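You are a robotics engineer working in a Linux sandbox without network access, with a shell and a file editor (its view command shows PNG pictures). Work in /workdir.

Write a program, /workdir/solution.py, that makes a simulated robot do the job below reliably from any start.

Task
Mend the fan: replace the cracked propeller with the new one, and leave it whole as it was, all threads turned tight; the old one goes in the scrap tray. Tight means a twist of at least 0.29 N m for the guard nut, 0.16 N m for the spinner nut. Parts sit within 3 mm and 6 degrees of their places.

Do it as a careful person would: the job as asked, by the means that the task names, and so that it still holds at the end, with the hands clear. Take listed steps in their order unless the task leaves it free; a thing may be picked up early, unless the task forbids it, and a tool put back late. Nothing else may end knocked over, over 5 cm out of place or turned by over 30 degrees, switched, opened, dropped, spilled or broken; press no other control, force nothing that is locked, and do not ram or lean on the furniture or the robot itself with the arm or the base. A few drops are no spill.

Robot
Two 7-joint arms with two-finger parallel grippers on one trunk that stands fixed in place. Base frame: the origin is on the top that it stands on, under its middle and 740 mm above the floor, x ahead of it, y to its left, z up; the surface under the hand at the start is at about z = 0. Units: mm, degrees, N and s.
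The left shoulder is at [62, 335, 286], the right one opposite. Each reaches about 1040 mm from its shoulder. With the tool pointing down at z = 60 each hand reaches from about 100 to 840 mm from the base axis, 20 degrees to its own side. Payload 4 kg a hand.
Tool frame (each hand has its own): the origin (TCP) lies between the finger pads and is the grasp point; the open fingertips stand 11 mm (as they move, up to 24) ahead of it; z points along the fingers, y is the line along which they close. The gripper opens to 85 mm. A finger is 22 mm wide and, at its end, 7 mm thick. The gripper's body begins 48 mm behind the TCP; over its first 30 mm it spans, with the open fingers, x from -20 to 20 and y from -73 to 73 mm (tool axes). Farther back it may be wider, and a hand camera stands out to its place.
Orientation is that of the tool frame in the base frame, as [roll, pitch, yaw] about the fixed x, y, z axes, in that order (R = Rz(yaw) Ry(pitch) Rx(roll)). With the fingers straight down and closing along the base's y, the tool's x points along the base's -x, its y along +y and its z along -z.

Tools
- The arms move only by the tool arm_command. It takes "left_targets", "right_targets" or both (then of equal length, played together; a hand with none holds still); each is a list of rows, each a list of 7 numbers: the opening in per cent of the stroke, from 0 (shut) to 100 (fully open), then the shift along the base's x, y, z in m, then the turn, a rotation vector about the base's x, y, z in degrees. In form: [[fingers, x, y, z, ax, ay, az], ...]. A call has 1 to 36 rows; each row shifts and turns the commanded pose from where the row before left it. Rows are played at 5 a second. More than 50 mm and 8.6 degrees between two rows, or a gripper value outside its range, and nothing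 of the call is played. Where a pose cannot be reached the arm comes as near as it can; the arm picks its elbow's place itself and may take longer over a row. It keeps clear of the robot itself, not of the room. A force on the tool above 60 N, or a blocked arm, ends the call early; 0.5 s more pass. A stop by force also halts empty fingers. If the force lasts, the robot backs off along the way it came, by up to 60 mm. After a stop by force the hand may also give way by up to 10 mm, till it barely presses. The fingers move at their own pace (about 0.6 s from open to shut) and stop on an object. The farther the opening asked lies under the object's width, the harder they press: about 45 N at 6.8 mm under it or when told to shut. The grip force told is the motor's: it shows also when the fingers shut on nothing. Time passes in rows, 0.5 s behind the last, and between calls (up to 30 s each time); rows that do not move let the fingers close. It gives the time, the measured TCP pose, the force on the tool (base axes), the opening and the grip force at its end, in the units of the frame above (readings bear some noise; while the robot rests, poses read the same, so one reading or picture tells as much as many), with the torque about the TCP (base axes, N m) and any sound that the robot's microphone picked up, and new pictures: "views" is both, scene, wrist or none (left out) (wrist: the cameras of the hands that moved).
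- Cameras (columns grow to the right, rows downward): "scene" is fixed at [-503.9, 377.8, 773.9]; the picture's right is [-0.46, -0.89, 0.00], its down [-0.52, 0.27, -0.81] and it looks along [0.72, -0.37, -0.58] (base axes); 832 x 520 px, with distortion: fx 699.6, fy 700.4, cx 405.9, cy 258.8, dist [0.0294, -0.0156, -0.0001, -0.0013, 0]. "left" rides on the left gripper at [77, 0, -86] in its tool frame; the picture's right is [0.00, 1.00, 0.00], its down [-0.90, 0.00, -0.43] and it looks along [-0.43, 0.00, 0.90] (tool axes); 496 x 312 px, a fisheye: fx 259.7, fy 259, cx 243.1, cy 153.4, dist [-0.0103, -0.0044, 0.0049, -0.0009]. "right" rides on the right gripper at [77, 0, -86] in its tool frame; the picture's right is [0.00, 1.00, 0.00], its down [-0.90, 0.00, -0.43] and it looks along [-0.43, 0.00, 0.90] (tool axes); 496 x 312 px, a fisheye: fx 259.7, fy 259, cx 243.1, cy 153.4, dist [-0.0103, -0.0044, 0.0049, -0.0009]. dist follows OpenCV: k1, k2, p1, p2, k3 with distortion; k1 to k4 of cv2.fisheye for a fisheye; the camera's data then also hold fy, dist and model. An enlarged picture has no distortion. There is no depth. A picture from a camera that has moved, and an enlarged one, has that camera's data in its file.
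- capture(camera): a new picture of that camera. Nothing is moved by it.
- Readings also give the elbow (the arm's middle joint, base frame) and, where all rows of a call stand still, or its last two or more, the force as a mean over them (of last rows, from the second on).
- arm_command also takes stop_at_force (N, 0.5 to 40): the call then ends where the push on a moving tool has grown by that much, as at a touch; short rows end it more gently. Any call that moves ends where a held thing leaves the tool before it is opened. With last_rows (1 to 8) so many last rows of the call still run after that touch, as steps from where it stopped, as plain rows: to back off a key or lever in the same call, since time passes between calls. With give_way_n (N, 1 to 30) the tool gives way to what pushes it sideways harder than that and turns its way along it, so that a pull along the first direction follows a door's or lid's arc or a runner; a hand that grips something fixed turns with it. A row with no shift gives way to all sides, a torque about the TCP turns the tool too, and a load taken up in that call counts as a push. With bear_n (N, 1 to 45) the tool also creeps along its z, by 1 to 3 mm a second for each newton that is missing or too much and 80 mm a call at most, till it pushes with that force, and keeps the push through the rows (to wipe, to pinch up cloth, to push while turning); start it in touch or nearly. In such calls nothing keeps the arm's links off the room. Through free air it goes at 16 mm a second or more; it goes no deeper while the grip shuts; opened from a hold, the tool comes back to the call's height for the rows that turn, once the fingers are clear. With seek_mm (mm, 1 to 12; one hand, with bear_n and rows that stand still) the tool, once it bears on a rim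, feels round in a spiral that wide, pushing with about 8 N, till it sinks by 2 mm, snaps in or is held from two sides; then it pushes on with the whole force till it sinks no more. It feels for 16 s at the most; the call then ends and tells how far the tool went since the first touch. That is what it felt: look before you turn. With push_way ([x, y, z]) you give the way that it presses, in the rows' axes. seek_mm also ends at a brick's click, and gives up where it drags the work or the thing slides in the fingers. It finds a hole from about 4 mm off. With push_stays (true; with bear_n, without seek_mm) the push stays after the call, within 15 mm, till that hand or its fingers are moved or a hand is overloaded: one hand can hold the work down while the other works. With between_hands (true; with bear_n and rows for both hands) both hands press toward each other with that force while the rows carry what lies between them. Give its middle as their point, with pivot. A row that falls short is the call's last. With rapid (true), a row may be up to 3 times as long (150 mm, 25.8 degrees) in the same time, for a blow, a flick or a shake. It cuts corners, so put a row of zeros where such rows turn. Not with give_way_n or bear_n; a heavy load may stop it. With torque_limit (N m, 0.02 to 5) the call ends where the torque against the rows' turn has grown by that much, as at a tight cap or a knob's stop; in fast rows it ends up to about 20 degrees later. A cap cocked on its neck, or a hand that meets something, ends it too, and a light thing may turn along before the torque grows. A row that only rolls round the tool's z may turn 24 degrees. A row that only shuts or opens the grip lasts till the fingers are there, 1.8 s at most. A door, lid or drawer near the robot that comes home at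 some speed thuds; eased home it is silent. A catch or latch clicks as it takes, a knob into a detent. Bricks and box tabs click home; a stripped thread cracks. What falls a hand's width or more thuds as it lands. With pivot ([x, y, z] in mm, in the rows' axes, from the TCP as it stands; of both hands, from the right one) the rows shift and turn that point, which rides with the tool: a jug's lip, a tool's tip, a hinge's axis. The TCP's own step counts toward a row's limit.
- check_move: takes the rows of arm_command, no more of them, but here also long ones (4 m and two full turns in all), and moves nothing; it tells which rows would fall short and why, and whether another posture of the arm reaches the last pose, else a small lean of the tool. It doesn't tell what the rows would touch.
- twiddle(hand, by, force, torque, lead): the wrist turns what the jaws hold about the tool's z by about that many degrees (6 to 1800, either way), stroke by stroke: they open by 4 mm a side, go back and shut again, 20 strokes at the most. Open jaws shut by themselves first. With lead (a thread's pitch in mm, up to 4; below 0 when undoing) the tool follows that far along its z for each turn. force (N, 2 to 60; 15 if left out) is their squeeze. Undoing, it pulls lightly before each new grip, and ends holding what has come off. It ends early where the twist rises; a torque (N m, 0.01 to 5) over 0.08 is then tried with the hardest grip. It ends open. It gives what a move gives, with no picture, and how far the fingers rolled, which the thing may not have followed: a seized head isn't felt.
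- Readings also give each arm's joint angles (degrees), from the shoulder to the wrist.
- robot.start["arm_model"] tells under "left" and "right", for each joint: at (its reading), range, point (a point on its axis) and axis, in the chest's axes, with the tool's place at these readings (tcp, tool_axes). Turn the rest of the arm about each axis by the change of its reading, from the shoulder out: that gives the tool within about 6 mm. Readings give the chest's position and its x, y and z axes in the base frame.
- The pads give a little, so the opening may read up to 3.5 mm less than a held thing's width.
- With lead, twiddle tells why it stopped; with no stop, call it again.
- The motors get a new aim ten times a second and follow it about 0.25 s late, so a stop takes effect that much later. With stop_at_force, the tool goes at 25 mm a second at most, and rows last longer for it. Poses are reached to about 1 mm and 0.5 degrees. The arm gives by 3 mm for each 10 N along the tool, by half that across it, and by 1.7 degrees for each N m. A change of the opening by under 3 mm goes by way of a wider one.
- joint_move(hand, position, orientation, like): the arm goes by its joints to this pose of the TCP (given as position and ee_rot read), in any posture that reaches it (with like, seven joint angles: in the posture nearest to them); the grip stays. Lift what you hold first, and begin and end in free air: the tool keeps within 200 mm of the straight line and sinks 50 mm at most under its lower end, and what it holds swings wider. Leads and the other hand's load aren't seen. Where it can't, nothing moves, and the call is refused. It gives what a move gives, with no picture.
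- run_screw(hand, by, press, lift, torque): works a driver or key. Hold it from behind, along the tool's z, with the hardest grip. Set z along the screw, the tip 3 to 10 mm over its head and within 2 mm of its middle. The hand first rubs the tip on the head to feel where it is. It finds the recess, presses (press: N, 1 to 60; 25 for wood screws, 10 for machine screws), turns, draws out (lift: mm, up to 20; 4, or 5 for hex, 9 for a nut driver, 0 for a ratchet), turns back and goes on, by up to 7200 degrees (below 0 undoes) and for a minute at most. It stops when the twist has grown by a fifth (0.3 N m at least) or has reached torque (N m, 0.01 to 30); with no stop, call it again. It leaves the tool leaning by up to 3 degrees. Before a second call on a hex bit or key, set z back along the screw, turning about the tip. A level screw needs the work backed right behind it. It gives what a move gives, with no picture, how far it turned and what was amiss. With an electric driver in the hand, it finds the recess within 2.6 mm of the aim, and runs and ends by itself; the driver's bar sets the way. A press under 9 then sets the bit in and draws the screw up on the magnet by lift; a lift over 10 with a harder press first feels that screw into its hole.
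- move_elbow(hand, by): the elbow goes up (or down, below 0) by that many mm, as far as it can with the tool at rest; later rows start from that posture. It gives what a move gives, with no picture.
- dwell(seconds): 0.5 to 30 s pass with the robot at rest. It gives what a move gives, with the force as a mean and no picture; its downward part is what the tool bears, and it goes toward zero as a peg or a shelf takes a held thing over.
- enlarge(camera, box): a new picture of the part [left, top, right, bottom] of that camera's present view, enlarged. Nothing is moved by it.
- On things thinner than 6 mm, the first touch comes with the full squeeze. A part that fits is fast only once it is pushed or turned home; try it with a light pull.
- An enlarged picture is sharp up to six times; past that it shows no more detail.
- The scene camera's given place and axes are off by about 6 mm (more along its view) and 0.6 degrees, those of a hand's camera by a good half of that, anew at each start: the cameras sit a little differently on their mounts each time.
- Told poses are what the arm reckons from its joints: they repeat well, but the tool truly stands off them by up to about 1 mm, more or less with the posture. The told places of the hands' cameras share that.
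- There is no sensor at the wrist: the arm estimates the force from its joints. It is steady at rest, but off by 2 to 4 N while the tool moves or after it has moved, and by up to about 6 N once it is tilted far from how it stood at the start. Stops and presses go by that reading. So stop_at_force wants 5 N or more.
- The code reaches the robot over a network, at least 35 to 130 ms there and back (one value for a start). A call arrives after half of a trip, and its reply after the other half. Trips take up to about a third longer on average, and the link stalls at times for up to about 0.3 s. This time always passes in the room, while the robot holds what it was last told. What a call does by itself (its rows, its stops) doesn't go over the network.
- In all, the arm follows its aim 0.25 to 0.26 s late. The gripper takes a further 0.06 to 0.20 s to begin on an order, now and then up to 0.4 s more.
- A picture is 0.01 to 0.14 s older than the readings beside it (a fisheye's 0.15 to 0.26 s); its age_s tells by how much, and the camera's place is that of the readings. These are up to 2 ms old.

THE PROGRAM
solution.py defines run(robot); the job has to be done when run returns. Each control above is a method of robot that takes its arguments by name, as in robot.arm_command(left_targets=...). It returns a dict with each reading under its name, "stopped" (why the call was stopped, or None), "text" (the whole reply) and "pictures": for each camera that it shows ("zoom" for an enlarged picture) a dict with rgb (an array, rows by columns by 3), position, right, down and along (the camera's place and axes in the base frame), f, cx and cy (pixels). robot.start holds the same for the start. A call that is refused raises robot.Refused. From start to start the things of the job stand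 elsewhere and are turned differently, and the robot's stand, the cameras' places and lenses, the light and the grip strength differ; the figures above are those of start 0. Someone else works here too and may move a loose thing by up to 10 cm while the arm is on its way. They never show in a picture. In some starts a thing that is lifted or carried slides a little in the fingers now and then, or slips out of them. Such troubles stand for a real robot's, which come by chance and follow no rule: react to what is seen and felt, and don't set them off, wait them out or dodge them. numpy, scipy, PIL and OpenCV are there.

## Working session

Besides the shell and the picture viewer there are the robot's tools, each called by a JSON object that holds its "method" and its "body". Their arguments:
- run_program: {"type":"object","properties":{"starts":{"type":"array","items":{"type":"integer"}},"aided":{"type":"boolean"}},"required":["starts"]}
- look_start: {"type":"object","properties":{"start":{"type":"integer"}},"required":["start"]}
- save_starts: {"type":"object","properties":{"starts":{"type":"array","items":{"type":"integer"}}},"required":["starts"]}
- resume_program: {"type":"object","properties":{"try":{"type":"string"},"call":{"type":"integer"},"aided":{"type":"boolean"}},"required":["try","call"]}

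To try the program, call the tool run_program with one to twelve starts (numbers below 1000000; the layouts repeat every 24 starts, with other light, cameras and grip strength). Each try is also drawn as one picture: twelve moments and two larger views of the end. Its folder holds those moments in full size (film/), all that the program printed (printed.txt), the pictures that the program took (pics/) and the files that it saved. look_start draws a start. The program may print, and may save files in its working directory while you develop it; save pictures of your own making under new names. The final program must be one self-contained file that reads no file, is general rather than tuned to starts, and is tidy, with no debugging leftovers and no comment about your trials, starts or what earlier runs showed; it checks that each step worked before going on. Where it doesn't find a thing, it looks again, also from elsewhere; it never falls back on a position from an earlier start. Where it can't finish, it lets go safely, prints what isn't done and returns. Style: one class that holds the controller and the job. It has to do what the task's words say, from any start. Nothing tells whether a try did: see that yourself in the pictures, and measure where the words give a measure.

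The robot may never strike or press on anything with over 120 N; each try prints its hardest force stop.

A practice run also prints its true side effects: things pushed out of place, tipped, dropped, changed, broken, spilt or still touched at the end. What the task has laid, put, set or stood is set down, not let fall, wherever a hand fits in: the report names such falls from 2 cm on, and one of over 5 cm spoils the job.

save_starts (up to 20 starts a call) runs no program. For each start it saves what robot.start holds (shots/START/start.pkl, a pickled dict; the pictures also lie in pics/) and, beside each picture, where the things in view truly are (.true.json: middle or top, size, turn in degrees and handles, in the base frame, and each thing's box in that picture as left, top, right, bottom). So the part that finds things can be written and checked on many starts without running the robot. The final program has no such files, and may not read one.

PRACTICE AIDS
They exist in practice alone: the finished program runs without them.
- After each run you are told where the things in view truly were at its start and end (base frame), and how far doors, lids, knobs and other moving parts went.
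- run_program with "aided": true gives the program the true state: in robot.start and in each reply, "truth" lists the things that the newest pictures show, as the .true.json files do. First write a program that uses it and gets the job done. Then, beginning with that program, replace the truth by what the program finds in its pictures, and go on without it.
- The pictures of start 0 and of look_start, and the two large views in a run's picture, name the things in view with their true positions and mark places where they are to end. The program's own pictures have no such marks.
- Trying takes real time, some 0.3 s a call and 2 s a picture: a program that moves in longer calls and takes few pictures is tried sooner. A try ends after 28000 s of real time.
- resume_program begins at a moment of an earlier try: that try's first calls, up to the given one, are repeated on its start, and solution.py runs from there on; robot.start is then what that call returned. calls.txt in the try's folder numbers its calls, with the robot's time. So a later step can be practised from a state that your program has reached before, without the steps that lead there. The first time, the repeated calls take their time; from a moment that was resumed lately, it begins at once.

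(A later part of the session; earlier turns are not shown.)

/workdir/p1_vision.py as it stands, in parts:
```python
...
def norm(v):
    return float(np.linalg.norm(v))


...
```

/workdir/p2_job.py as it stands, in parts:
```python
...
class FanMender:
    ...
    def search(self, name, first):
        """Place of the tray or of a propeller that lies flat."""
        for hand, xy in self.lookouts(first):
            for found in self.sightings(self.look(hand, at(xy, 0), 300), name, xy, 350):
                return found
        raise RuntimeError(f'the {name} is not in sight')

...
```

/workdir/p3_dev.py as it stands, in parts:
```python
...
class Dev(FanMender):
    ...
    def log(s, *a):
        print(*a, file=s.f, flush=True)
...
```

```bash
cd /workdir && ./sm.sh 025_start40 | cut -c1-270 | head -70
```

```text
== find the tray and the new propeller call 28
== take the pin 4 off call 28
##### dev drop of pin 4 row 15
!!!!! the pin 4 slipped from the fingers
== recover the pin 4 call 42
   located pin 4 ('left', ([348.67,   8.15,   9.68])) | true ['[352, 4, 6] 172 t70']
    60 l take_by_shank>grip  p [360.0, -9.4, 24.4] r [-180.0, 0.0, -60.2] w 5.7 q [46, 42, -4, 105, 4, 33, 8]  ['head pan, tilt: [-1.4, 63.8]']
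    69 r stand_up>grip  p [379.7, -29.0, 378.4] r [-135.0, -0.1, -0.1] w 18.1 q [10, 5, -4, 105, -48, 66, 5]  ['head pan, tilt: [-1.4, 63.8]']
   put pin 4 [424.44  -9.88] bias None astray {'pin 4'}
== recover the pin 4 call 81
   located pin 4 ('right', ([419.51,  -1.58,   3.68])) | true ['[422, -6, 6] -33 t70']
    99 l take_by_shank>grip  p [428.9, -20.0, 24.7] r [-179.8, -0.3, -61.9] w 5.7 q [27, 50, -28, 93, 31, 44, -6]  ['head pan, tilt: [-1.4, 63.8]']
    107 r stand_up>grip  p [379.8, -28.9, 378.8] r [-135.0, -0.2, 0.1] w 17.6 q [20, 5, 7, 106, -49, 66, 6]  ['head pan, tilt: [-1.4, 63.8]']
   put pin 4 [425.19 -84.69] bias None astray {'pin 4'}
== recover the pin 4 call 118
   located pin 4 ('right', ([417.45, -70.57,   7.02])) | true ['[419, -75, 8] -146 t90']
    139 l take_by_shank>grip  p [427.7, -86.3, 24.5] r [-179.9, -0.2, -55.5] w 5.1 q [34, 54, -27, 82, 28, 50, -14]  ['head pan, tilt: [-1.4, 63.8]']
    149 r stand_up>grip  p [378.9, -28.7, 378.2] r [-134.9, 0.1, -0.2] w 15.7 q [12, 5, -3, 106, -49, 66, 5]  ['head pan, tilt: [-1.4, 63.8]']
   put pin 4 [495.59  19.75] bias [ 0.39 -1.33 -0.  ] astray set()
== take the pin 3 off call 160
##### dev drop of pin 3 row 7
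!!!!! the pin 3 slipped from the fingers
== recover the pin 3 call 174
   located pin 3 ('left', ([414.37,  16.58,   5.3 ])) | true ['[495, 19, 14] -122 t0', '[414, 18, 14] -89 t180']
    191 l fetch>grip  p [416.0, 7.1, 27.1] r [-179.8, 29.9, -86.2] w 15.9 q [38, 64, -31, 70, 40, 84, 10]  ['head pan, tilt: [-1.4, 63.8]']
   put pin 3 [ 510.83 -125.22] bias None astray {'pin 3'}
== recover the pin 3 call 200
   located pin 3 ('right', ([ 488.02, -111.39,    3.78])) | true ['[495, 19, 14] -122 t0', '[484, -107, 6] -163 t70']
    219 l take_by_shank>grip  p [475.7, -93.8, 24.8] r [-180.0, 0.0, -53.7] w 5.9 q [35, 57, -21, 72, 22, 54, -6]  ['head pan, tilt: [-1.4, 63.8]']
    228 r stand_up>grip  p [379.9, -29.0, 378.4] r [-135.1, 0.1, 0.3] w 17.3 q [15, 5, 1, 105, -49, 66, 5]  ['head pan, tilt: [-1.4, 63.8]']
   put pin 3 [334.85  80.07] bias None astray {'pin 3'}
== recover the pin 3 call 240
   located pin 3 ('left', ([346.32,  85.81,   7.86])) | true ['[495, 19, 14] -122 t0', '[342, 83, 8] 131 t90']
    258 l take_by_shank>grip  p [332.6, 74.0, 24.6] r [-179.9, 0.0, -138.9] w 5.1 q [11, 48, -48, 119, 59, 40, 40]  ['head pan, tilt: [-1.4, 63.8]']
    266 r stand_up>grip  p [379.0, -28.4, 377.8] r [-135.0, 0.0, 0.2] w 15.9 q [11, 5, -3, 105, -48, 66, 5]  ['head pan, tilt: [-1.4, 63.8]']
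   put pin 3 [530.3  -39.34] bias [-0.02 -0.39 -0.  ] astray set()
== take the pin 2 off call 277
   put pin 2 [310.76  50.75] bias [-0.46 -0.33  0.1 ] astray set()
== take the pin 1 off call 295
##### dev drop of pin 1 row 7
!!!!! the pin 1 slipped from the fingers
== recover the pin 1 call 307
   located pin 1 ('right', ([411.52, -60.69,   4.41])) | true ['[495, 19, 14] -122 t0', '[410, -61, 14] 170 t180', '[312, 50, 14] -94 t0', '[530, -38, 14] 95 t0']
    320 l recover>fetch>settle>move  p [451.6, -106.7, 128.1] r [-179.8, 25.6, -47.7] w 35.6 q [46, 76, -18, 12, 16, 118, -3]  ['left : row 5 (row 5: joint 6 at its end (1 is at the shoulder); short by 13.0 mm and 5.0 degrees)', 'head pan, tilt: [-1.4, 63.8]']
!!!!! the left arm did not get through
== recover the pin 1 call 320
    321 l fly>rest>rise>move  p [451.3, -105.7, 140.7] r [-179.8, 25.3, -47.7] w 35.6 q [48, 74, -1, 13, 1, 118, 0]  ['left : row 1 (row 1: joint 6 at its end (1 is at the shoulder); short by 27.0 mm and 0.0 degrees)', 'head pan, tilt: [-1.4, 63.8]']
!!!!! the left arm did not get through
== recover the pin 1 call 321
    322 l fly>rest>rise>move  p [451.4, -104.5, 167.1] r [-179.8, 23.6, -47.2] w 35.6 q [49, 70, 9, 17, -8, 118, 1]  ['left : row 1 (row 1: joint 6 at its end (1 is at the shoulder); short by 11.0 mm and 1.0 degrees)', 'head pan, tilt: [-1.4, 63.8]']
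!!!!! the left arm did not get through
== recover the pin 1 call 322
    323 l fly>rest>rise>move  p [452.3, -103.2, 188.1] r [-179.8, 22.4, -47.2] w 35.6 q [49, 68, 8, 17, -7, 118, 1]  ['left : row 1 (row 1: joint 6 at its end (1 is at the shoulder); short by 18.0 mm and 1.0 degrees)', 'head pan, tilt: [-1.4, 63.8]']
!!!!! the left arm did not get through
== recover the pin 1 call 323
    324 l fly>rest>rise>move  p [452.0, -102.3, 211.3] r [180.0, 20.7, -47.3] w 35.6 q [46, 65, -12, 18, 10, 117, -3]  ['left : row 1 (row 1: joint 6 at its end (1 is at the shoulder); short by 10.0 mm and 2.0 degrees)', 'head pan, tilt: [-1.4, 63.8]']
!!!!! the left arm did not get through
== clear the hands call 324
    325 l logged>rest>rise>move  p [451.4, -101.5, 223.2] r [-179.9, 19.9, -47.3] w 35.6 q [47, 64, -4, 19, 3, 117, -1]  ['left : row 1 (row 1: joint 6 at its end (1 is at the shoulder); short by 26.0 mm and 1.0 degrees)', 'head pan, tilt: [-1.4, 63.8]']
!!!!! the left arm did not get through
== clear the hands call 325
```

```bash
cd /workdir && cat > slides.py <<'E'
import sys,glob,re,numpy as np
for pat in sys.argv[1:]:
  for d in sorted(glob.glob(f'runs/{pat}*')):
    L=open(d+'/log.txt').read().split('\n'); first=None; carries=0
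    for i,l in enumerate(L):
        if l.startswith('   load'): first=None; name=l[8:22].split('[')[0]; carries+=1; said=False
        if l.startswith('###'): said=True
        m=re.match(r' +\+ held \[(.*?)\] tilt (\d+)',l)
        if m and not any(k in L[i-1] for k in('let_go','lower','fit>follow','twiddle','unscrew','bear_n')):
            v=np.array([float(x) for x in m.group(1).split()])
            if first is None: first=v
            elif not said and (abs(v[2]-first[2])>2.5 or np.linalg.norm(v[:2]-first[:2])>4):
                said=True; print(d[5:],name,first,'->',v,'tilt',m.group(2),L[i-1].split(' r [')[0][:90], re.search(r' w [\d.]+',L[i-1]).group(0))
    print(d[5:],'carries',carries)
E
python3 slides.py 023 024 025
```

```text
023_start45 spinner nut  [ 0.3 -0.4 18.2] -> [ 0.7 -0.2 13. ] tilt 0 140 t=445.2 arm_com l take_off>put_down>put_down>fly  p [320.4, -250.4, 78.0]  w 28.4
023_start45 carries 17
023_start54 pin 3  [ 2.3  0.4 26.9] -> [ 2.6  1.4 30.2] tilt 0 59 t=109.4 arm_com l take_off>put_down>put_down>fly  p [142.7, 38.7, 112.1]  w 15.2
023_start54 new propeller  [ 4.9 -6.1 30.1] -> [ 6.3 -5.7 33. ] tilt 3 209 t=565.0 arm_com r logged>put_on>fit>fly  p [161.2, -144.7, 203.5]  w 29.6
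023_start54 carries 17
023_start57 carries 1
023_start64 carries 17
024_start27 carries 17
024_start30 pin 4  [-6.   3.6 23.4] -> [-4.5 -2.7 22.4] tilt 62 119 t=214.1 arm_com r fetch>put_down>put_down>fly  p [227.6, 28.2, 194.5]  w 17.6
024_start30 carries 13
024_start40 carries 4
024_start57 carries 8
025_start27 carries 8
025_start30 carries 4
025_start40 carries 15
025_start57 dome  [-0.3  0.1 42.7] -> [ 1.000e-01 -1.300e+00  1.002e+02] tilt 0 211 t=388.8 arm_com l put_down>put_down>fly>move  p [158.7, -50.0, 237.2]  w 0.0
025_start57 carries 15
```

```bash
cd /workdir && wc -l p1_vision.py p2_job.py p3_dev.py && cat build.sh && cat p1_vision.py
```

```text
  355 p1_vision.py
  938 p2_job.py
  100 p3_dev.py
 1393 total
#!/bin/bash
# build.sh final | dev [state.pkl [count]]   env: DROP="{'pin':.5,'most':3}" SEED=1
cd /workdir
if [ "$1" = final ]; then cat p1_vision.py p2_job.py > solution.py
else (cat p1_vision.py p2_job.py p3_dev.py; echo "RESUME, COUNT, DROP, SEED = '$2', ${3:-999}, ${DROP:-dict()}, ${SEED:-0}") > solution.py; fi
python3 -m py_compile solution.py && wc -l solution.py
"""Mends the cabin fan: swaps its cracked propeller for the new one and rebuilds it."""
from collections import Counter, namedtuple
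from functools import partial
from itertools import product
from types import SimpleNamespace

import cv2
import numpy as np
from scipy.ndimage import gaussian_filter1d, maximum_filter
from scipy.optimize import least_squares
from scipy.spatial.transform import Rotation as Rot

# Lengths are in mm and angles in degrees. A profile lists (radius, height) of a round part.
KNOB_RADIUS, KNOB_TOP = 21.0, 167.5
PIN_RADIUS, PIN_TOP = 7.9, 123.0
PIN_CIRCLE = 101.8
NUT_RADIUS = 14.8
BORE_RADIUS = 3.5
TRAY_SIDE = 192.0
FINGER_ROW = 186


def wrap(angle, period=360):
    return (angle + period / 2) % period - period / 2


def heading(v):
    return float(np.degrees(np.arctan2(v[1], v[0])))


def unit(angle):
    return np.array([np.cos(np.radians(angle)), np.sin(np.radians(angle))])


def norm(v):
    return float(np.linalg.norm(v))


def at(xy, z):
    return np.array([xy[0], xy[1], z], float)


def down(yaw, tilt=0.0):
    """Fingers down with the camera side towards yaw; tilt swings the fingers to that side."""
    return Rot.from_euler('ZXY', [yaw, 180, tilt], degrees=True)


def frame(x, z):
    return Rot.from_matrix(np.column_stack([x, np.cross(z, x), z]))


def project(pic, points):
    """Pixels of base-frame points in a picture; points out of its field land far outside."""
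    q = np.asarray(points, float) - pic['position']
    x, y, z = q @ pic['right'], q @ pic['down'], q @ pic['along']
    r = np.hypot(x, y) + 1e-9
    angle = np.arctan2(r, z)
    k = pic.get('dist')
    if pic.get('model') == 'fisheye':
        gain = angle * (1 + sum(c * angle ** (2 * i + 2) for i, c in enumerate(k))) / r
    else:
        gain = 1 / np.maximum(z, 1e-6)
        if k is not None and len(k):
            gain = gain * (1 + k[0] * (r * gain) ** 2 + k[1] * (r * gain) ** 4)
    uv = np.stack([pic['f'] * gain * x + pic['cx'], pic.get('fy', pic['f']) * gain * y + pic['cy']], -1)
    return np.where((angle < (1.1 if pic.get('model') == 'fisheye' else 0.8))[..., None], uv, -1e4)


def white_balance(rgb):
    """Gains that turn a picture's pale parts grey."""
    pixels = rgb.reshape(-1, 3).astype(np.float32)
    top = pixels.max(1)
    pale = pixels[(top > 90) & (top < 250) & (np.ptp(pixels, axis=1) < 0.25 * top)]
    grey = np.median(pale / pale.mean(1, keepdims=True), axis=0) if len(pale) > 500 else np.ones(3)
    return (1 / grey).astype(np.float32)


def sample(pic, xy, z):
    """Colours that a picture shows at a grid of points on the level z, and which of them it shows."""
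    uv = project(pic, np.dstack([xy, np.full(xy.shape[:2], z)])).astype(np.float32)
    rows, columns = pic['rgb'].shape[:2]
    seen = (uv[..., 0] > 1) & (uv[..., 0] < columns - 2) & (uv[..., 1] > 1) & (uv[..., 1] < rows - 2)
    rgb = cv2.remap(pic['rgb'].astype(np.float32), uv[..., 0], uv[..., 1], cv2.INTER_LINEAR)
    return rgb * pic['gains'] * seen[..., None], seen


def grid(centre, half, step):
    offsets = np.arange(-half, half + step / 2, step)
    return np.stack(np.meshgrid(centre[0] + offsets, centre[1] + offsets), -1)


def plan_view(pic, centre, half, z, step):
    """The picture laid on the level z: the cells' colours, and their x and y."""
    xy = grid(centre, half, step)
    return sample(pic, xy, z)[0], xy


def coloured(rgb, colour):
    """Mask of a colour: orange (knob, pins), lemon (new propeller), ochre (old one), warm, red or pale."""
    r, g, b = rgb[..., 0], rgb[..., 1], rgb[..., 2]
    if colour == 'red':
        return (r - np.maximum(g, b) > 0.3 * r + 6) & (g - b < 0.3 * (r - b))
    if colour == 'pale':
        return (np.ptp(rgb, axis=-1) < 0.16 * rgb.max(-1)) & (g > 70)
    hue = 60 * (g - b) / np.maximum(r - b, 1)
    low, high, purity = {'orange': (28, 50.5, 0.4), 'lemon': (46, 68, 0.5), 'ochre': (34, 60, 0.33),
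                         'warm': (28, 68, 0.3)}[colour]
    glare = (r > 232) & (hue < 68)  # it makes all of them yellower
    return (hue > low) & ((hue < high) | glare) & (r - b > purity * r + 6)


def warmth(rgb):
    return rgb[..., 0] - rgb[..., 2]


def blobs(mask, xy, least):
    """The patches of a mask that cover at least so many mm2, as arrays of their cells' x and y."""
    step = xy[0, 1, 0] - xy[0, 0, 0]
    count, labels, stats, _ = cv2.connectedComponentsWithStats(mask.astype(np.uint8))
    return [xy[labels == i] for i in range(1, count) if stats[i, cv2.CC_STAT_AREA] * step ** 2 >= least]


def opened(mask, cells):
    kernel = cv2.getStructuringElement(cv2.MORPH_ELLIPSE, (cells, cells))
    return cv2.morphologyEx(mask.astype(np.uint8), cv2.MORPH_OPEN, kernel) > 0


def ring_mean(image, step, inner, outer, weight=None):
    """For each cell, the image's mean over a ring round it, if wanted weighted by the bearing."""
    x, y = np.moveaxis(grid((0, 0), step * np.ceil(outer / step), step), -1, 0)
    ring = (np.hypot(x, y) >= inner) & (np.hypot(x, y) <= outer)
    kernel = ring / ring.sum() * (weight(np.arctan2(y, x)) if weight else 1)
    return cv2.filter2D(image.astype(np.float32), -1, kernel.astype(np.float32), borderType=cv2.BORDER_CONSTANT)


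def peaks(score, xy, least, apart):
    """Places where a score is the highest for so many cells round, the best first."""
    top = (score >= least) & (score == maximum_filter(score, 2 * apart + 1))
    return xy[top][np.argsort(-score[top])][:12]


def fit_circle(points):
    """Middle, radius and median miss of the circle through 2-D points, ignoring stray ones."""
    mean, keep = points.mean(0), np.ones(len(points), bool)
    p = points - mean
    for _ in range(5):
        a, b, c = np.linalg.lstsq(np.column_stack([2 * p[keep], np.ones(keep.sum())]),
                                  (p[keep] ** 2).sum(1), rcond=None)[0]
        radius = np.sqrt(max(c + a * a + b * b, 0))
        miss = abs(np.linalg.norm(p - (a, b), axis=1) - radius)
        keep = miss <= 2.5 * np.median(miss)
    return mean + (a, b), radius, np.median(miss)


def trace_rim(pic, middle, radius, z, bearings, shade):
    """Middle of the circle of about that radius along which shade falls off outwards, or None."""
    for play in (0.4, 0.2):
        radii = radius * np.linspace(1 - play, 1 + play, int(200 * play))
        xy = middle + unit(bearings).T[:, None] * radii[:, None]
        rgb, seen = sample(pic, xy, z)
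        edge = gaussian_filter1d(shade(rgb), 3, axis=1, order=1, mode='nearest').argmin(1)
        middle, size, miss = fit_circle(xy[np.arange(len(xy)), edge])
    return middle if seen.all() and abs(size / radius - 1) < 0.17 and miss < 0.035 * radius else None


def nearest(places, near, reach):
    places = [place for place in places if place is not None and norm(place - near) <= reach]
    return min(places, key=lambda place: norm(place - near), default=None)


def find_round(pic, near, reach, radius, z, colour):
    """Axes of the upright round parts of a colour that have their top edge on the level z.

    Only the half of the outline away from the camera is traced: the rest is the part's side.
    """
    step = radius / 8
    rgb, xy = plan_view(pic, near, reach + 2 * radius, z, step)
    strength = warmth(rgb) * coloured(rgb, colour)
    score = ring_mean(strength, step, 0, radius) - ring_mean(strength, step, 1.4 * radius, 1.9 * radius)
    score /= ring_mean(rgb[..., 0], step, 0, radius) + 40
    found = []
    for guess in peaks(score, xy, 0.35, 12):
        away = heading(guess - pic['position'][:2])
        found.append(trace_rim(pic, guess, radius, z, away + np.arange(-100, 101, 4), warmth))
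    return [axis for axis in found if axis is not None and norm(axis - near) <= reach]


def find_knob(pic, near, reach, z=KNOB_TOP):
    return nearest(find_round(pic, near, reach, KNOB_RADIUS, z, 'orange'), near, reach)


def find_pins(pic, axis):
    """The pin heads that stand round the fan's axis, whole quarter turns apart."""
    heads = [head for head in find_round(pic, axis, PIN_CIRCLE + 13, PIN_RADIUS, PIN_TOP, 'orange')
             if norm(head - axis) > PIN_CIRCLE - 13]
    return max(([head for head in heads if abs(wrap(heading(head - axis) - heading(first - axis), 90)) < 8]
                for first in heads), key=len, default=[])


def find_bores(pic, near, reach, z, colour):
    """Middles of the dark bores in plain tops of a colour on the level z, the clearest first."""
    step = 0.5
    rgb, xy = plan_view(pic, near, reach + 10, z, step)
    light = np.log(rgb.mean(2) + 10)
    top = ring_mean(light, step, 5, 9)
    unrest = np.sqrt(np.maximum(ring_mean(light ** 2, step, 5, 9) - top ** 2, 0))
    score = top - ring_mean(light, step, 0, BORE_RADIUS) - 2 * unrest
    score *= ring_mean(coloured(rgb, colour), step, 5, 9) > 0.85

    def darkness(rgb):
        light = np.log(rgb.mean(2) + 10)
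        return np.minimum(light[:, -1:] - light, 0.25)

    found = [trace_rim(pic, guess, BORE_RADIUS, z, np.arange(0, 360, 6), darkness)
             for guess in peaks(score, xy, 0.06, 20)]
    return [bore for bore in found if bore is not None and norm(bore - near) <= reach]


def find_lying_pins(pic, near, reach, z):
    """Pins that lie on their sides with their axes on the level z: (tip, direction of the head)."""
    step = max(0.2, reach / 250)
    rgb, xy = plan_view(pic, near, reach + 30, z, step)
    found = []
    for patch in blobs(opened(coloured(rgb, 'orange'), 3), xy, 190):
        offsets = patch - patch.mean(0)
        far = np.linalg.norm(offsets, axis=1)
        way = unit(heading(offsets[far > far.max() - 2.5].mean(0)))
        along, across = offsets @ way, offsets @ (-way[1], way[0])
        shank = abs(along - along.max() + 5) < 2.5
        if 24 < np.ptp(along) < 36 and 13 < np.ptp(across) < 24 and shank.any() and np.ptp(across[shank]) < 9.5:
            tip = patch.mean(0) + way * along.max()
            if norm(tip - near) <= reach:
                found.append((tip, heading(-way)))
    return found


def find_lumps(pic, near, reach, z, size, colour):
    """Middles, on the level z, of the patches of a colour that are about so wide, whatever their shape."""
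    step = size / 16
    rgb, xy = plan_view(pic, near, reach + 1.5 * size, z, step)
    mask = opened(~opened(~coloured(rgb, colour), 3), 9)
    middles = [patch.mean(0) for patch in blobs(mask, xy, 0.4 * size ** 2) if len(patch) * step ** 2 < 1.9 * size ** 2]
    return [middle for middle in middles if norm(middle - near) <= reach]


def crossing(rays):
    """The point that lies nearest to lines of sight, each given by two points, and its distance from them."""
    across = [np.eye(3) - np.outer(end - start, end - start) / norm(end - start) ** 2 for start, end in rays]
    point = np.linalg.solve(sum(across), sum(a @ start for a, (start, _) in zip(across, rays)))
    return point, max(norm(a @ (point - start)) for a, (start, _) in zip(across, rays))


def find_lugs(pic, axis, z):
    """Bearing, to a quarter turn, of the dome's four lugs on the level z, or None."""
    bearings = np.arange(0, 360, 0.5)
    xy = axis + unit(bearings).T[:, None] * np.linspace(PIN_CIRCLE - 1, PIN_CIRCLE + 5, 7)[:, None]
    rgb, seen = sample(pic, xy, z)
    light, seen = np.log(rgb.mean(2) + 10).mean(1), seen.all(1)
    contrast = (np.roll(light, 18) + np.roll(light, -18)) / 2 - light
    contrast *= seen & np.roll(seen, 18) & np.roll(seen, -18)
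    score = gaussian_filter1d(contrast, 5, mode='wrap').reshape(4, -1).sum(0)
    return bearings[score.argmax()] if score.max() > 1 else None


def quarter_turn(angles):
    """Mean of angles that repeat every 90 degrees."""
    return heading(sum(unit(4 * a) for a in angles)) / 4


def find_fan(pic):
    """Sightings of a guard's knob with pins round it: (number of pins, axis)."""
    return [(len(find_pins(pic, axis)), axis)
            for axis in find_round(pic, (200, 0), 700, KNOB_RADIUS, KNOB_TOP, 'orange')]


def corrected(pic, fault):
    """The picture with its camera shifted and turned by fault, given in the camera's own axes."""
    axes = np.column_stack([pic['right'], pic['down'], pic['along']])
    turned = axes @ Rot.from_rotvec(fault[3:], degrees=True).as_matrix()
    return {**pic, 'position': pic['position'] + axes @ fault[:3],
            'right': turned[:, 0], 'down': turned[:, 1], 'along': turned[:, 2]}


def calibrate(pics, near):
    """Fits a hand camera's fault and the fan's axis and pin angle to several views of the fan."""
    marks = []
    for pic in pics:
        knob = find_knob(pic, near, 30)
        if knob is not None:
            marks.append((pic, at(knob, KNOB_TOP), None))
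            marks += [(pic, at(head, PIN_TOP), heading(head - knob)) for head in find_pins(pic, knob)]
    angles = [angle for _, _, angle in marks if angle is not None]
    if len(angles) < 6 or len(marks) < len(angles) + 3:
        return None

    def misses(x):
        out = [x[:3] / 12, x[3:6] / 1.2]
        for pic, point, angle in marks:
            true = corrected(pic, x[:6])
            ray = sum(true[a] * ((point - pic['position']) @ pic[a]) for a in ('right', 'down', 'along'))
            hit = (true['position'] + ray * (point[2] - true['position'][2]) / ray[2])[:2]
            if angle is None:
                out.append(2 * (hit - x[6:8]))
            else:
                out.append(hit - x[6:8] - PIN_CIRCLE * unit(angle - wrap(angle - x[8], 90)))
        return np.concatenate(out)

    fit = least_squares(misses, [0] * 6 + [*near, quarter_turn(angles)], loss='soft_l1', f_scale=0.5)
    if np.median(abs(fit.fun)) > 0.8:
        return None
    return fit.x[:6], fit.x[6:8], fit.x[8]


def find_tray(pic, near, reach):
    """Sightings of the red scrap tray: (how whole it shows, middle, direction of a side)."""
    rgb, xy = plan_view(pic, near, reach + 150, 25, 3.0)
    sightings = []
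    for patch in blobs(opened(coloured(rgb, 'red'), 3), xy, 9000):
        middle, sides, turn = cv2.minAreaRect(patch.astype(np.float32))
        if max(sides) < 1.3 * TRAY_SIDE:
            sightings.append((1 - max(abs(side / TRAY_SIDE - 1) for side in sides), np.array(middle), turn))
    return sightings


def find_propellers(pic, near, reach, colour, foot=0.0):
    """Sightings of a propeller: (how well three even blades show, hub, direction of a blade)."""
    step = 2.0
    rgb, xy = plan_view(pic, near, reach + 100, foot + 13, step)
    mask = opened(coloured(rgb, colour), 3)
    cos = ring_mean(mask, step, 28, 70, lambda bearing: np.cos(3 * bearing))
    sin = ring_mean(mask, step, 28, 70, lambda bearing: np.sin(3 * bearing))
    score = np.hypot(cos, sin) / 0.3 * ring_mean(mask, step, 0, 14) - ring_mean(mask, step, 86, 100)
    i = np.unravel_index(score.argmax(), score.shape)
    return [(float(score[i]), xy[i], heading((cos[i], sin[i])) / 3)] if score[i] > 0.4 else []


def bare_table(pic, xy):
    """The cells that a hand camera's picture shows as one stretch of bare table under it.

    The table's edge may fade against a wall, so long straight edges are drawn on past their ends.
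    """
    light = cv2.GaussianBlur(np.log(pic['rgb'].mean(2, dtype=np.float32) + 8), (0, 0), 1.3)
    slope = np.hypot(cv2.Sobel(light, cv2.CV_32F, 1, 0), cv2.Sobel(light, cv2.CV_32F, 0, 1)) / 8
    plain = (slope < 0.018) & coloured(pic['rgb'] * pic['gains'], 'pale')
    plain[FINGER_ROW:] = False
    bare = opened(sample({**pic, 'rgb': np.dstack([plain] * 3), 'gains': 1}, xy, 0)[0][..., 0] > 0.9, 9)
    bare = bare.astype(np.uint8)
    outline = cv2.dilate(bare, np.ones((5, 5), np.uint8)) - bare
    lines = cv2.HoughLinesP(outline, 1, np.pi / 360, 44, minLineLength=48, maxLineGap=2)
    for first, last in np.reshape([] if lines is None else lines, (-1, 2, 2)):
        more = np.round((last - first) * 50 / norm(last - first)).astype(int)
        cv2.line(bare, (first - more).tolist(), (last + more).tolist(), 0, 2)
    labels = cv2.connectedComponents(bare)[1]
    under = labels[(bare > 0) & (np.linalg.norm(xy - pic['position'][:2], axis=2) < 220)]
    return labels == np.bincount(under).argmax() if len(under) else np.zeros(bare.shape, bool)
```

```bash
cd /workdir && sed -n 1,420p p2_job.py
```

```text
HANDS = ('left', 'right')
OTHER = {'left': 'right', 'right': 'left'}
SIDE = {'left': 1, 'right': -1}
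BASE = {hand: np.array([60.0, 330.0 * SIDE[hand]]) for hand in HANDS}
SHOULDER_Z, WRIST, FINGERTIP = 286.0, 309.5, 23.3
UP = np.array([0.0, 0.0, 1.0])
BITE = np.array([0.0, 0.0, 20.0])  # the point between the fingertips, in the tool frame
TALL = 275.0  # nothing that stands on the table is higher
# Balls round the fingers, hand, camera and wrist: x, y, z in the tool frame, and radius.
HAND_BALLS = np.array([(x, side * y, z, radius) for side in (1, -1) for x, y, z, radius in (
    (0, 20, 9, 12), (0, 24, -15, 13), (0, 45, -50, 22), (80, 25, -95, 28), (0, 0, -125, 50), (0, 0, -210, 56),
    (0, 0, -300, 56))], float)
# Obstacles are upright drums: x, y, radius, bottom and top. These are the robot's own mast and posts.
POSTS = [(0, 0, 25, 0, 2000), (0, 0, 70, 0, 100), *((*xy, 60, 0, 480) for xy in BASE.values())]
TABLE = grid((0, 0), 1000, 5.0)

# width: between the pads; gap: the opening on the way; bite: where the fingertips hold it, over its
# foot; seat: the foot's height in the fan; entry: how far over the seat it begins to go on; play: how
# far over the seat it may seem to end; mark: height of the bore or edge that is looked for; top: its
# whole height; radius: the room that it needs.
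Part = namedtuple('Part', 'width gap bite seat entry play mark top radius')
PARTS = {'dome': Part(41.2, 62, 54.7, 103.7, 20, 2.5, 63.8, 64, 112),
         'nut': Part(29.2, 46, 7.5, 125, 11, 8.5, 12, 19, 16),
         'washer': Part(21.8, 36, 4.3, 120, 16, 7, 5, 5, 12),
         'propeller': Part(30.5, 48, 21.5, 94, 42, 8, 26, 26, 80),
         'guard nut': Part(48, 64, 4.5, 73, 0, 0, 12, 12, 24),
         'pin': Part(15.4, 28, 20, 97, 14, 0, 26, 28, 12)}
PINS = ['pin 1', 'pin 2', 'pin 3', 'pin 4']
WHOLE_FAN = ['new propeller', 'washer', 'spinner nut', 'dome', *PINS]
COLOURS = {'old propeller': 'ochre', 'new propeller': 'lemon'}
SHANK_WIDTH = 5.6
LYING_PIN = np.array([2.0, 0.0, 23.8])  # the table under its tip, in the frame of the tool that takes its shank
MEETING = np.array([380.0, 0.0, 350.0])  # where one hand passes it to the other
TRAY_FLOOR = 4.0
THREADS = {'guard nut': (1.5, 0.37), 'spinner nut': (1.0, 0.23)}  # pitch and the torque to reach
CRAMPED = -50  # the least merit of a stance that may be tried
TRIES, MOST_STEPS = 6, 90


def kind(name):
    return name if name in PARTS else next(word for word in name.split() if word in PARTS)


def part(name):
    return PARTS[kind(name)]


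def yaw_of(rotation):
    return heading(rotation.apply((0, 1, 0))) + 90


class FanMender:
    """Takes the fan apart, swaps the propeller and builds the fan up again.

    Each step is chosen from what is known of the parts. One that does not come off raises
    RuntimeError, after which the next step is chosen afresh.
    """

    def __init__(self, robot):
        self.robot = robot
        self.readings = dict(robot.start)
        pictures = robot.start['pictures']
        self.gains = {camera: white_balance(pic['rgb']) for camera, pic in pictures.items()}
        self.first = {hand: (pictures[hand], *self.pose(hand)) for hand in HANDS}
        self.fault = {camera: np.zeros(6) for camera in pictures}
        self.aim = {hand: self.pose(hand) for hand in HANDS}
        self.gap = dict.fromkeys(HANDS, 85.0)
        self.load = dict.fromkeys(HANDS)
        self.resting = dict.fromkeys(HANDS, False)
        self.heard = ''
        self.views = []
        self.fan = self.main = self.bare = self.room = None
        self.axis, self.lugs = {}, {}  # the fan's axis and its pins' bearing, as each arm reckons them
        self.seats = {}  # where a hand felt a part as it took it out of the fan
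        self.bias = {}  # how far off a hand's camera saw a part that the hand had just set down
        self.built = ['old propeller', *WHOLE_FAN[1:]]  # what is on the fan, from the bottom up
        self.where = {}  # last known places of the other things
        self.turn = {}  # and their bearings
        self.astray = set()  # parts that are not known to stand upright in the open
        self.buried = set()  # those of them that may lie in the guard, under the propeller
        self.last_found = {}  # where a search for a part ended
        self.tight = set()
        self.scrapped = self.inspected = False
        self.setbacks = Counter()

    # Readings and pictures

    def call(self, control, **arguments):
        reply = getattr(self.robot, control)(**arguments)
        self.readings.update({key: value for key, value in reply.items() if key.startswith(HANDS)})
        self.heard += ' '.join(line for line in reply['text'].splitlines() if line.startswith('heard'))
        return reply

    def pose(self, hand):
        return (np.array(self.readings[hand + '_position'], float),
                Rot.from_euler('xyz', self.readings[hand + '_ee_rot'], degrees=True))

    def width(self, hand):
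        return self.readings[hand + '_gripper_width']

    def look(self, camera, point=None, half=None):
        """A picture; with a point, a hand camera's enlarged one of so many mm round that point."""
        if point is None:
            pic = self.call('capture', camera=camera)['pictures'][camera]
        else:
            lens, position, rotation = self.first[camera]
            now, turned = self.pose(camera)
            seen_first = position + (rotation * turned.inv()).apply(point - now)
            size = np.array(lens['rgb'].shape[1::-1])
            span = np.clip(lens['f'] * half / norm(seen_first - lens['position']), 42, size[1] / 2 - 1)
            middle = np.clip(project(corrected(lens, self.fault[camera]), seen_first), span, size - span)
            box = [int(edge) for edge in (*(middle - span), *(middle + span))]
            pic = self.call('enlarge', camera=camera, box=box)['pictures']['zoom']
        return corrected({**pic, 'gains': self.gains[camera]}, self.fault[camera])

    # Motion

    def follow(self, hand, poses, **options):
        """Plays the tool through the poses; False if a touch ended the move."""
        rows, (position, rotation) = [], self.aim[hand]
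        for ahead, turned in poses:
            rows.append([self.gap[hand] / 0.85, *((ahead - position) / 1000).tolist(),
                         *(turned * rotation.inv()).as_rotvec(degrees=True).tolist()])
            position, rotation = ahead, turned
        self.resting[hand] = False
        for first in range(0, len(rows), 36):
            reply = self.call('arm_command', **{hand + '_targets': rows[first:first + 36]}, **options)
            self.aim[hand] = poses[:first + 36][-1]
            short = 'out of reach' in reply['text']
            missed = short and norm(self.pose(hand)[0] - self.aim[hand][0]) > 8
            if short or reply['stopped'] or 'bear_n' in options:
                self.aim[hand] = self.pose(hand)
            self.check_load(hand)
            if missed and 'would meet' in reply['text'] and not options:
                self.sidestep(hand)
            if missed or (reply['stopped'] and not options):
                raise RuntimeError(f'the {hand} arm did not get through')
            if reply['stopped']:
                return False
        return True

    def move(self, hand, position, rotation=None, step=40, **options):
        """Goes straight to a pose."""
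        start, facing = self.aim[hand]
        turn = np.zeros(3) if rotation is None else (facing.inv() * rotation).as_rotvec(degrees=True)
        count = int(max(norm(position - start) / step, norm(turn) / 8)) + 1
        shares = [*np.arange(1, count + 1) / count, 1]
        return self.follow(hand, [(start + share * (position - start),
                                   facing * Rot.from_rotvec(share * turn, degrees=True))
                                  for share in shares], **options)

    def sidestep(self, hand):
        """Edges away from the robot's mast or other arm, which has held the hand up."""
        position = self.aim[hand][0]
        post = min(np.zeros(2), BASE[OTHER[hand]], key=lambda xy: norm(xy - position[:2]))
        self.move(hand, position + at(20 * unit(heading(position[:2] - post)), 0), stop_at_force=8)

    def settle(self, hand, position, rotation):
        """Goes to a pose and steers out most of what the measured pose then lacks of it."""
        if norm(position - self.aim[hand][0]) > 2:
            self.move(hand, position, rotation, step=20)
        for slack in (0.7, 1.0):
            now, facing = self.pose(hand)
            shift, turn = position - now, (rotation * facing.inv()).as_rotvec(degrees=True)
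            if norm(shift) > slack or norm(turn) > slack:
                self.move(hand, self.aim[hand][0] + 0.7 * shift,
                          Rot.from_rotvec(0.7 * turn, degrees=True) * self.aim[hand][1])

    def grip(self, hand, gap):
        self.gap[hand] = gap
        self.follow(hand, [self.aim[hand]] * 2)

    def route(self, hand, position, rotation, step=46):
        """Poses that lead round the robot's posts to a pose, turning the wrist the way it has room for."""
        start, facing = self.aim[hand]
        ends = [(heading(p[:2] - BASE[hand]), norm(p[:2] - BASE[hand]), p[2]) for p in (start, position)]
        change = np.subtract(ends[1], ends[0])
        twist = -SIDE[hand] * self.readings[hand + '_joint angles'][6]
        spin = change[0] + wrap(yaw_of(rotation) - ends[1][0]) - twist
        spin += wrap(yaw_of(rotation) - yaw_of(facing) - spin)
        rest = ((Rot.from_euler('z', spin, degrees=True) * facing).inv() * rotation).as_rotvec(degrees=True)

        def place(share):
            bearing, radius, z = ends[0] + share * change
            chord = unit(min(abs(change[0]), 120) / 2)[0] / unit(min(abs(change[0]), 120) * (share - 0.5))[0]
            xy = BASE[hand] + max(chord * radius, min(radius, 280)) * unit(bearing)
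            for post in (np.zeros(2), BASE[OTHER[hand]]):
                berth = min((1 - share) * norm(start[:2] - post) + share * norm(position[:2] - post), 210)
                xy = post + (xy - post) * max(berth / norm(xy - post), 1)
            return at(xy, z)

        pace = 50 * np.linalg.norm(np.diff([place(share) for share in np.linspace(0, 1, 51)], axis=0), axis=1).max()
        count = int(max(pace / step, (abs(spin) + norm(rest)) / 8)) + 1
        return [(place(share), Rot.from_euler('z', share * spin, degrees=True) * facing
                 * Rot.from_rotvec(share * rest, degrees=True)) for share in [*np.arange(1, count + 1) / count, 1]]

    def swing(self, hand, position, rotation):
        self.follow(hand, self.route(hand, position, rotation))

    def cruise(self, hand):
        """The height at which a hand and its load pass over everything."""
        load = self.load[hand]
        return TALL + 15 + max(FINGERTIP + 10, load.foot[2] + load.sag if load else 0)

    def rise(self, hand):
        position = self.aim[hand][0]
        if position[2] < self.cruise(hand) - 3:
            self.move(hand, at(position, self.cruise(hand)))

    def fly(self, hand, position, rotation):
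        """Takes the tool over the things on the way to a pose in free air, no higher than it has to."""
        self.rest(OTHER[hand])
        poses = [self.aim[hand], *self.route(hand, at(position, self.aim[hand][0][2]), rotation, 30)]
        floor = maximum_filter([self.floor(hand, *pose) for pose in poses], 3, mode='nearest')
        floor[0], floor[-1] = max(floor[0], poses[0][0][2]), max(floor[-1], position[2])
        rows = np.arange(len(poses))
        heights = (floor - 35 * abs(rows - rows[:, None])).max(1)
        if heights[0] > poses[0][0][2] + 1:
            self.move(hand, at(poses[0][0], heights[0]))
        self.follow(hand, [(at(place, z), turned) for (place, turned), z in zip(poses[1:], heights[1:])])
        if heights[-1] > position[2] + 1:
            self.move(hand, position)

    def rest(self, hand):
        """Brings an arm up and to its own side, out of the other one's way."""
        if self.resting[hand]:
            return
        crowded = self.fan is not None and norm(self.fan - BASE[hand]) < 320
        bearing = 30 * SIDE[hand] * crowded
        position, rotation = at(BASE[hand] + 280 * unit(bearing), 430), down(bearing)
        self.rise(hand)
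        self.swing(hand, position, rotation)
        if abs(self.readings[hand + '_joint angles'][2]) > 35 and not self.load[hand]:
            self.call('joint_move', hand=hand, position=position.tolist(),
                      orientation=rotation.as_euler('xyz', degrees=True).tolist(),
                      like=[-bearing, -4.5, 0, 88.4, 0, 96, 0])
            self.aim[hand] = self.pose(hand)
        self.resting[hand] = True

    def advance(self, hand, way, distance, force=6):
        """Moves the tool gently along a way or till it touches; returns how far short it ended.

        The force reading is rough, so an early touch counts only when a second try gets no farther.
        """
        goal, short = self.pose(hand)[0] + distance * way, distance
        for _ in range(4):
            free = self.move(hand, self.aim[hand][0] + short * way, step=5, stop_at_force=force)
            before, short = short, (goal - self.pose(hand)[0]) @ way
            if free or short < 4.5 or short > before - 0.7:
                break
        return short

    def lower(self, hand, z, force=6):
        return self.advance(hand, -UP, self.pose(hand)[0][2] - z, force)

    # Room for the hands

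    def distance_from(self, taken):
        return cv2.distanceTransform((~taken).astype(np.uint8), cv2.DIST_L2, 5) * 5

    def near(self, xy, radius):
        return np.linalg.norm(TABLE - xy, axis=2) < radius

    def map_table(self):
        """Notes how far each cell lies from whatever is neither bare table nor a known thing."""
        known = self.near(self.fan, 165) | self.near((0, 0), 140)
        for xy in (*BASE.values(), *self.where.values()):
            known |= self.near(xy, 150)
        self.room = self.distance_from(opened(~(self.bare | known), 3))

    def room_at(self, points):
        columns, rows = np.round((points[:, :2] - TABLE[0, 0]) / 5).astype(int).clip(0, len(TABLE) - 1).T
        return self.room[rows, columns]

    def drums(self):
        """The fan as it is built now and the things that stand about, as obstacles."""
        top = [(84, 0, 144), (24, 0, 169)] if 'dome' in self.built else [(16, 0, 146)]
        drums = [(*self.fan, *drum) for drum in ((78, 0, 90), (111, 88, 126), *top)]
        held = [load.name for load in self.load.values() if load]
        for name, xy in self.where.items():
            if name == 'tray':
                drums += [(*xy + 94 * unit(side) + along * unit(side + 90), 4, 0, 31)
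                          for side in self.turn[name] + np.arange(0, 360, 90) for along in np.linspace(-94, 94, 20)]
            elif name not in held:
                drums.append((*xy, part(name).radius, 0, part(name).top + 4))
        return np.array(drums)

    def floor(self, hand, position, rotation):
        """The lowest height at which the tool and its load may pass that place."""
        load = self.load[hand]
        offsets, radii = rotation.apply(HAND_BALLS[:, :3]), HAND_BALLS[:, 3]
        undersides, margin = offsets[:, 2] - radii, 45
        if load:
            offsets, radii = np.vstack([offsets, rotation.apply(load.foot)]), np.append(radii, part(load.name).radius)
            undersides, margin = np.append(undersides, offsets[-1, 2] - load.sag), 15
        points, drums = position + offsets, self.drums()
        over = np.linalg.norm(points[:, None, :2] - drums[:, :2], axis=2) < drums[:, 2] + radii[:, None] + margin
        tops = np.maximum((over * drums[:, 4]).max(1), TALL * (self.room_at(points) < radii + 10))
        wrist = rotation.apply((0, 0, -WRIST))
        folded = SHOULDER_Z - wrist[2] + np.sqrt(max(260 ** 2 - norm((position + wrist)[:2] - BASE[hand]) ** 2, 0))
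        return max((np.maximum(tops, 15) + margin - undersides).max(), folded * (folded > SHOULDER_Z - wrist[2]))

    def clearance(self, position, rotation):
        """The least gap between the hand and anything but what lies between its fingertips."""
        balls, bite = position + rotation.apply(HAND_BALLS[:, :3]), position + rotation.apply(BITE)
        drums = np.array(POSTS + [drum for drum in self.drums()
                                  if norm(bite[:2] - drum[:2]) > drum[2] or not drum[3] - 12 < bite[2] < drum[4] + 5])
        beside = np.linalg.norm(balls[:, None, :2] - drums[:, :2], axis=2) - drums[:, 2]
        beyond = np.maximum(balls[:, 2:] - drums[:, 4], drums[:, 3] - balls[:, 2:])
        gaps = np.where((beside > 0) & (beyond > 0), np.hypot(beside, beyond), np.maximum(beside, beyond)).min(1)
        gaps = np.minimum(gaps, np.maximum(self.room_at(balls), balls[:, 2] - TALL))
        gaps = np.minimum(gaps, np.where(HAND_BALLS[:, 2] < -40, balls[:, 2], np.inf))
        return (gaps - HAND_BALLS[:, 3]).min()

    def stance(self, hand, point, offset=BITE, tilt=0, yaws=None):
        """Merit and rotation of the best way to bring a point of the tool to a point of the room."""
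        bearing = heading(point[:2] - BASE[hand])
        best = (-np.inf, None)
        for yaw in bearing + np.arange(-120, 121, 15) if yaws is None else yaws:
            rotation = down(yaw, tilt)
            position = point - rotation.apply(offset)
            wrist = position - rotation.apply((0, 0, WRIST)) - at(BASE[hand], SHOULDER_Z)
            twist = abs(wrap(yaw - bearing))
            if twist < 150 and abs(bearing) < 135 and norm(wrist) > 249 and norm(wrist + 150 * UP) < 724:
                gap = self.clearance(position, rotation)
                best = max(best, (min(gap, 30, 3 * gap) - twist / 12, rotation), key=lambda option: option[0])
        return best

    def free_spot(self, hand, name, near, tilt=0, margin=45):
        """Merit and place of the best patch of bare table for a part: handy, not far and with a margin."""
        taken = ~self.bare | self.near(self.fan, 125)
        for other, xy in self.where.items():
            if other != name:
                taken |= self.near(xy, 150 if other == 'tray' else part(other).radius)
        room = np.minimum(self.distance_from(taken) - part(name).radius, self.room - 45)
        handy = (room > 5) & (TABLE[..., 0] > 110)
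        for user in {hand, self.main if name in PINS else hand}:
            handy &= self.near(BASE[user], 640) & ~self.near(BASE[user], 265) & ~self.near(BASE[OTHER[user]], 190)
        merit = np.where(handy, np.minimum(room, margin) - np.linalg.norm(TABLE - near, axis=2) / 7, -np.inf)
        for _ in range(25):
            best = np.unravel_index(merit.argmax(), merit.shape)
            if merit[best] > -np.inf and self.stance(hand, at(TABLE[best], part(name).bite), tilt=tilt)[0] > 0:
                return merit[best], TABLE[best]
            merit[self.near(TABLE[best], 30)] = -np.inf
        return -np.inf, None

    # Looking round

    def survey(self):
        """Finds the fan and the bare table."""
        for hand in HANDS:
            self.rest(hand)
        self.views = [self.look('scene')]
        self.bare = np.zeros(TABLE.shape[:2], bool)
        tries = self.setbacks['find the fan']
        for hand in HANDS:
            for tilt in (16, -12):
                self.move(hand, self.aim[hand][0], down(-SIDE[hand] * 20 * tries, tilt))
                self.views.append(self.look(hand))
                self.bare |= bare_table(self.views[-1], TABLE)
        sightings = [sighting for view in self.views for sighting in find_fan(view)]
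        if not sightings:
            raise RuntimeError('the fan is not in sight')
        votes = [[axis for pins, axis in sightings if norm(axis - first) < 35 for _ in range(1 + pins)]
                 for _, first in sightings]
        self.fan = np.median(max(votes, key=len), axis=0)
        self.main = max(HANDS, key=lambda hand: norm(self.fan - BASE[hand]))
        self.map_table()

    def gauge(self, hand):
        """Looks at the fan from three sides, which places it and trues the hand's camera."""
        bearing = heading(self.fan - BASE[hand]) + 7 * self.setbacks[f'gauge the {hand} hand']
        self.gap[hand] = 85
        self.fly(hand, at(self.fan, 330), down(bearing))
        pics = [self.look(hand)]
        axis = find_knob(pics[0], self.fan, 60)
        if axis is None:
            raise RuntimeError('the knob of the guard is not in sight')
        self.views.append(pics[0])
        self.bare |= bare_table(pics[0], TABLE)
        self.move(hand, at(axis, 225))
        for side in (-1, 1):
            rotation = self.stance(hand, at(axis, 205), yaws=bearing + side * np.array([50, 65, 80]))[1]
            self.swing(hand, at(axis, 225), rotation)
            pics.append(self.look(hand))
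        fit = calibrate(pics, axis)
        if fit is None:
            raise RuntimeError('the views of the fan do not agree')
        self.fault[hand], self.axis[hand], self.lugs[hand] = fit
        self.fan = self.axis[hand]

    def find_loose_things(self):
        for name in ('tray', 'new propeller'):
            found = [xy for view in self.views for xy in self.sightings(view, name, np.array((200, 0)), 750)]
            self.where[name] = (min(found, key=lambda xy: sum(norm(xy - other) for other in found))
                                if found else self.search(name, self.fan))
        self.map_table()

    def lookouts(self, first):
        """Takes a hand above a place, and then above the rest of the table: (hand, place)."""
        places = [self.fan + 170 * unit(bearing) for bearing in range(-150, 151, 60)]
        places += [BASE[hand] + radius * unit(bearing * SIDE[hand]) for hand in HANDS
                   for radius, bearing in ((220, 0), (430, 0), (440, -40), (240, 65), (420, 35), (200, -100))]
        for xy in [first, *sorted(places, key=lambda xy: norm(xy - first))]:
            hand = min(HANDS, key=lambda hand: abs(norm(xy - BASE[hand]) - 400))
            bearing = heading(xy - BASE[hand])
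            posts = [BASE[hand] + radius * unit(bearing)
                     for radius in np.arange(np.clip(norm(xy - BASE[hand]) - 30, 200, 560), 199, -20)]
            posts = [post for post in posts if self.clearance(at(post, 200), down(bearing)) > 0]
            if posts:
                self.rise(hand)
                self.gap[hand] = 85
                self.fly(hand, at(posts[0], 330), down(bearing, 6))
                yield hand, xy

    def sightings(self, pic, name, near, reach, level=0):
        """Places at which a picture shows a thing upright on a level, the nearest first."""
        z = level + (0 if name == 'tray' else part(name).mark)
```

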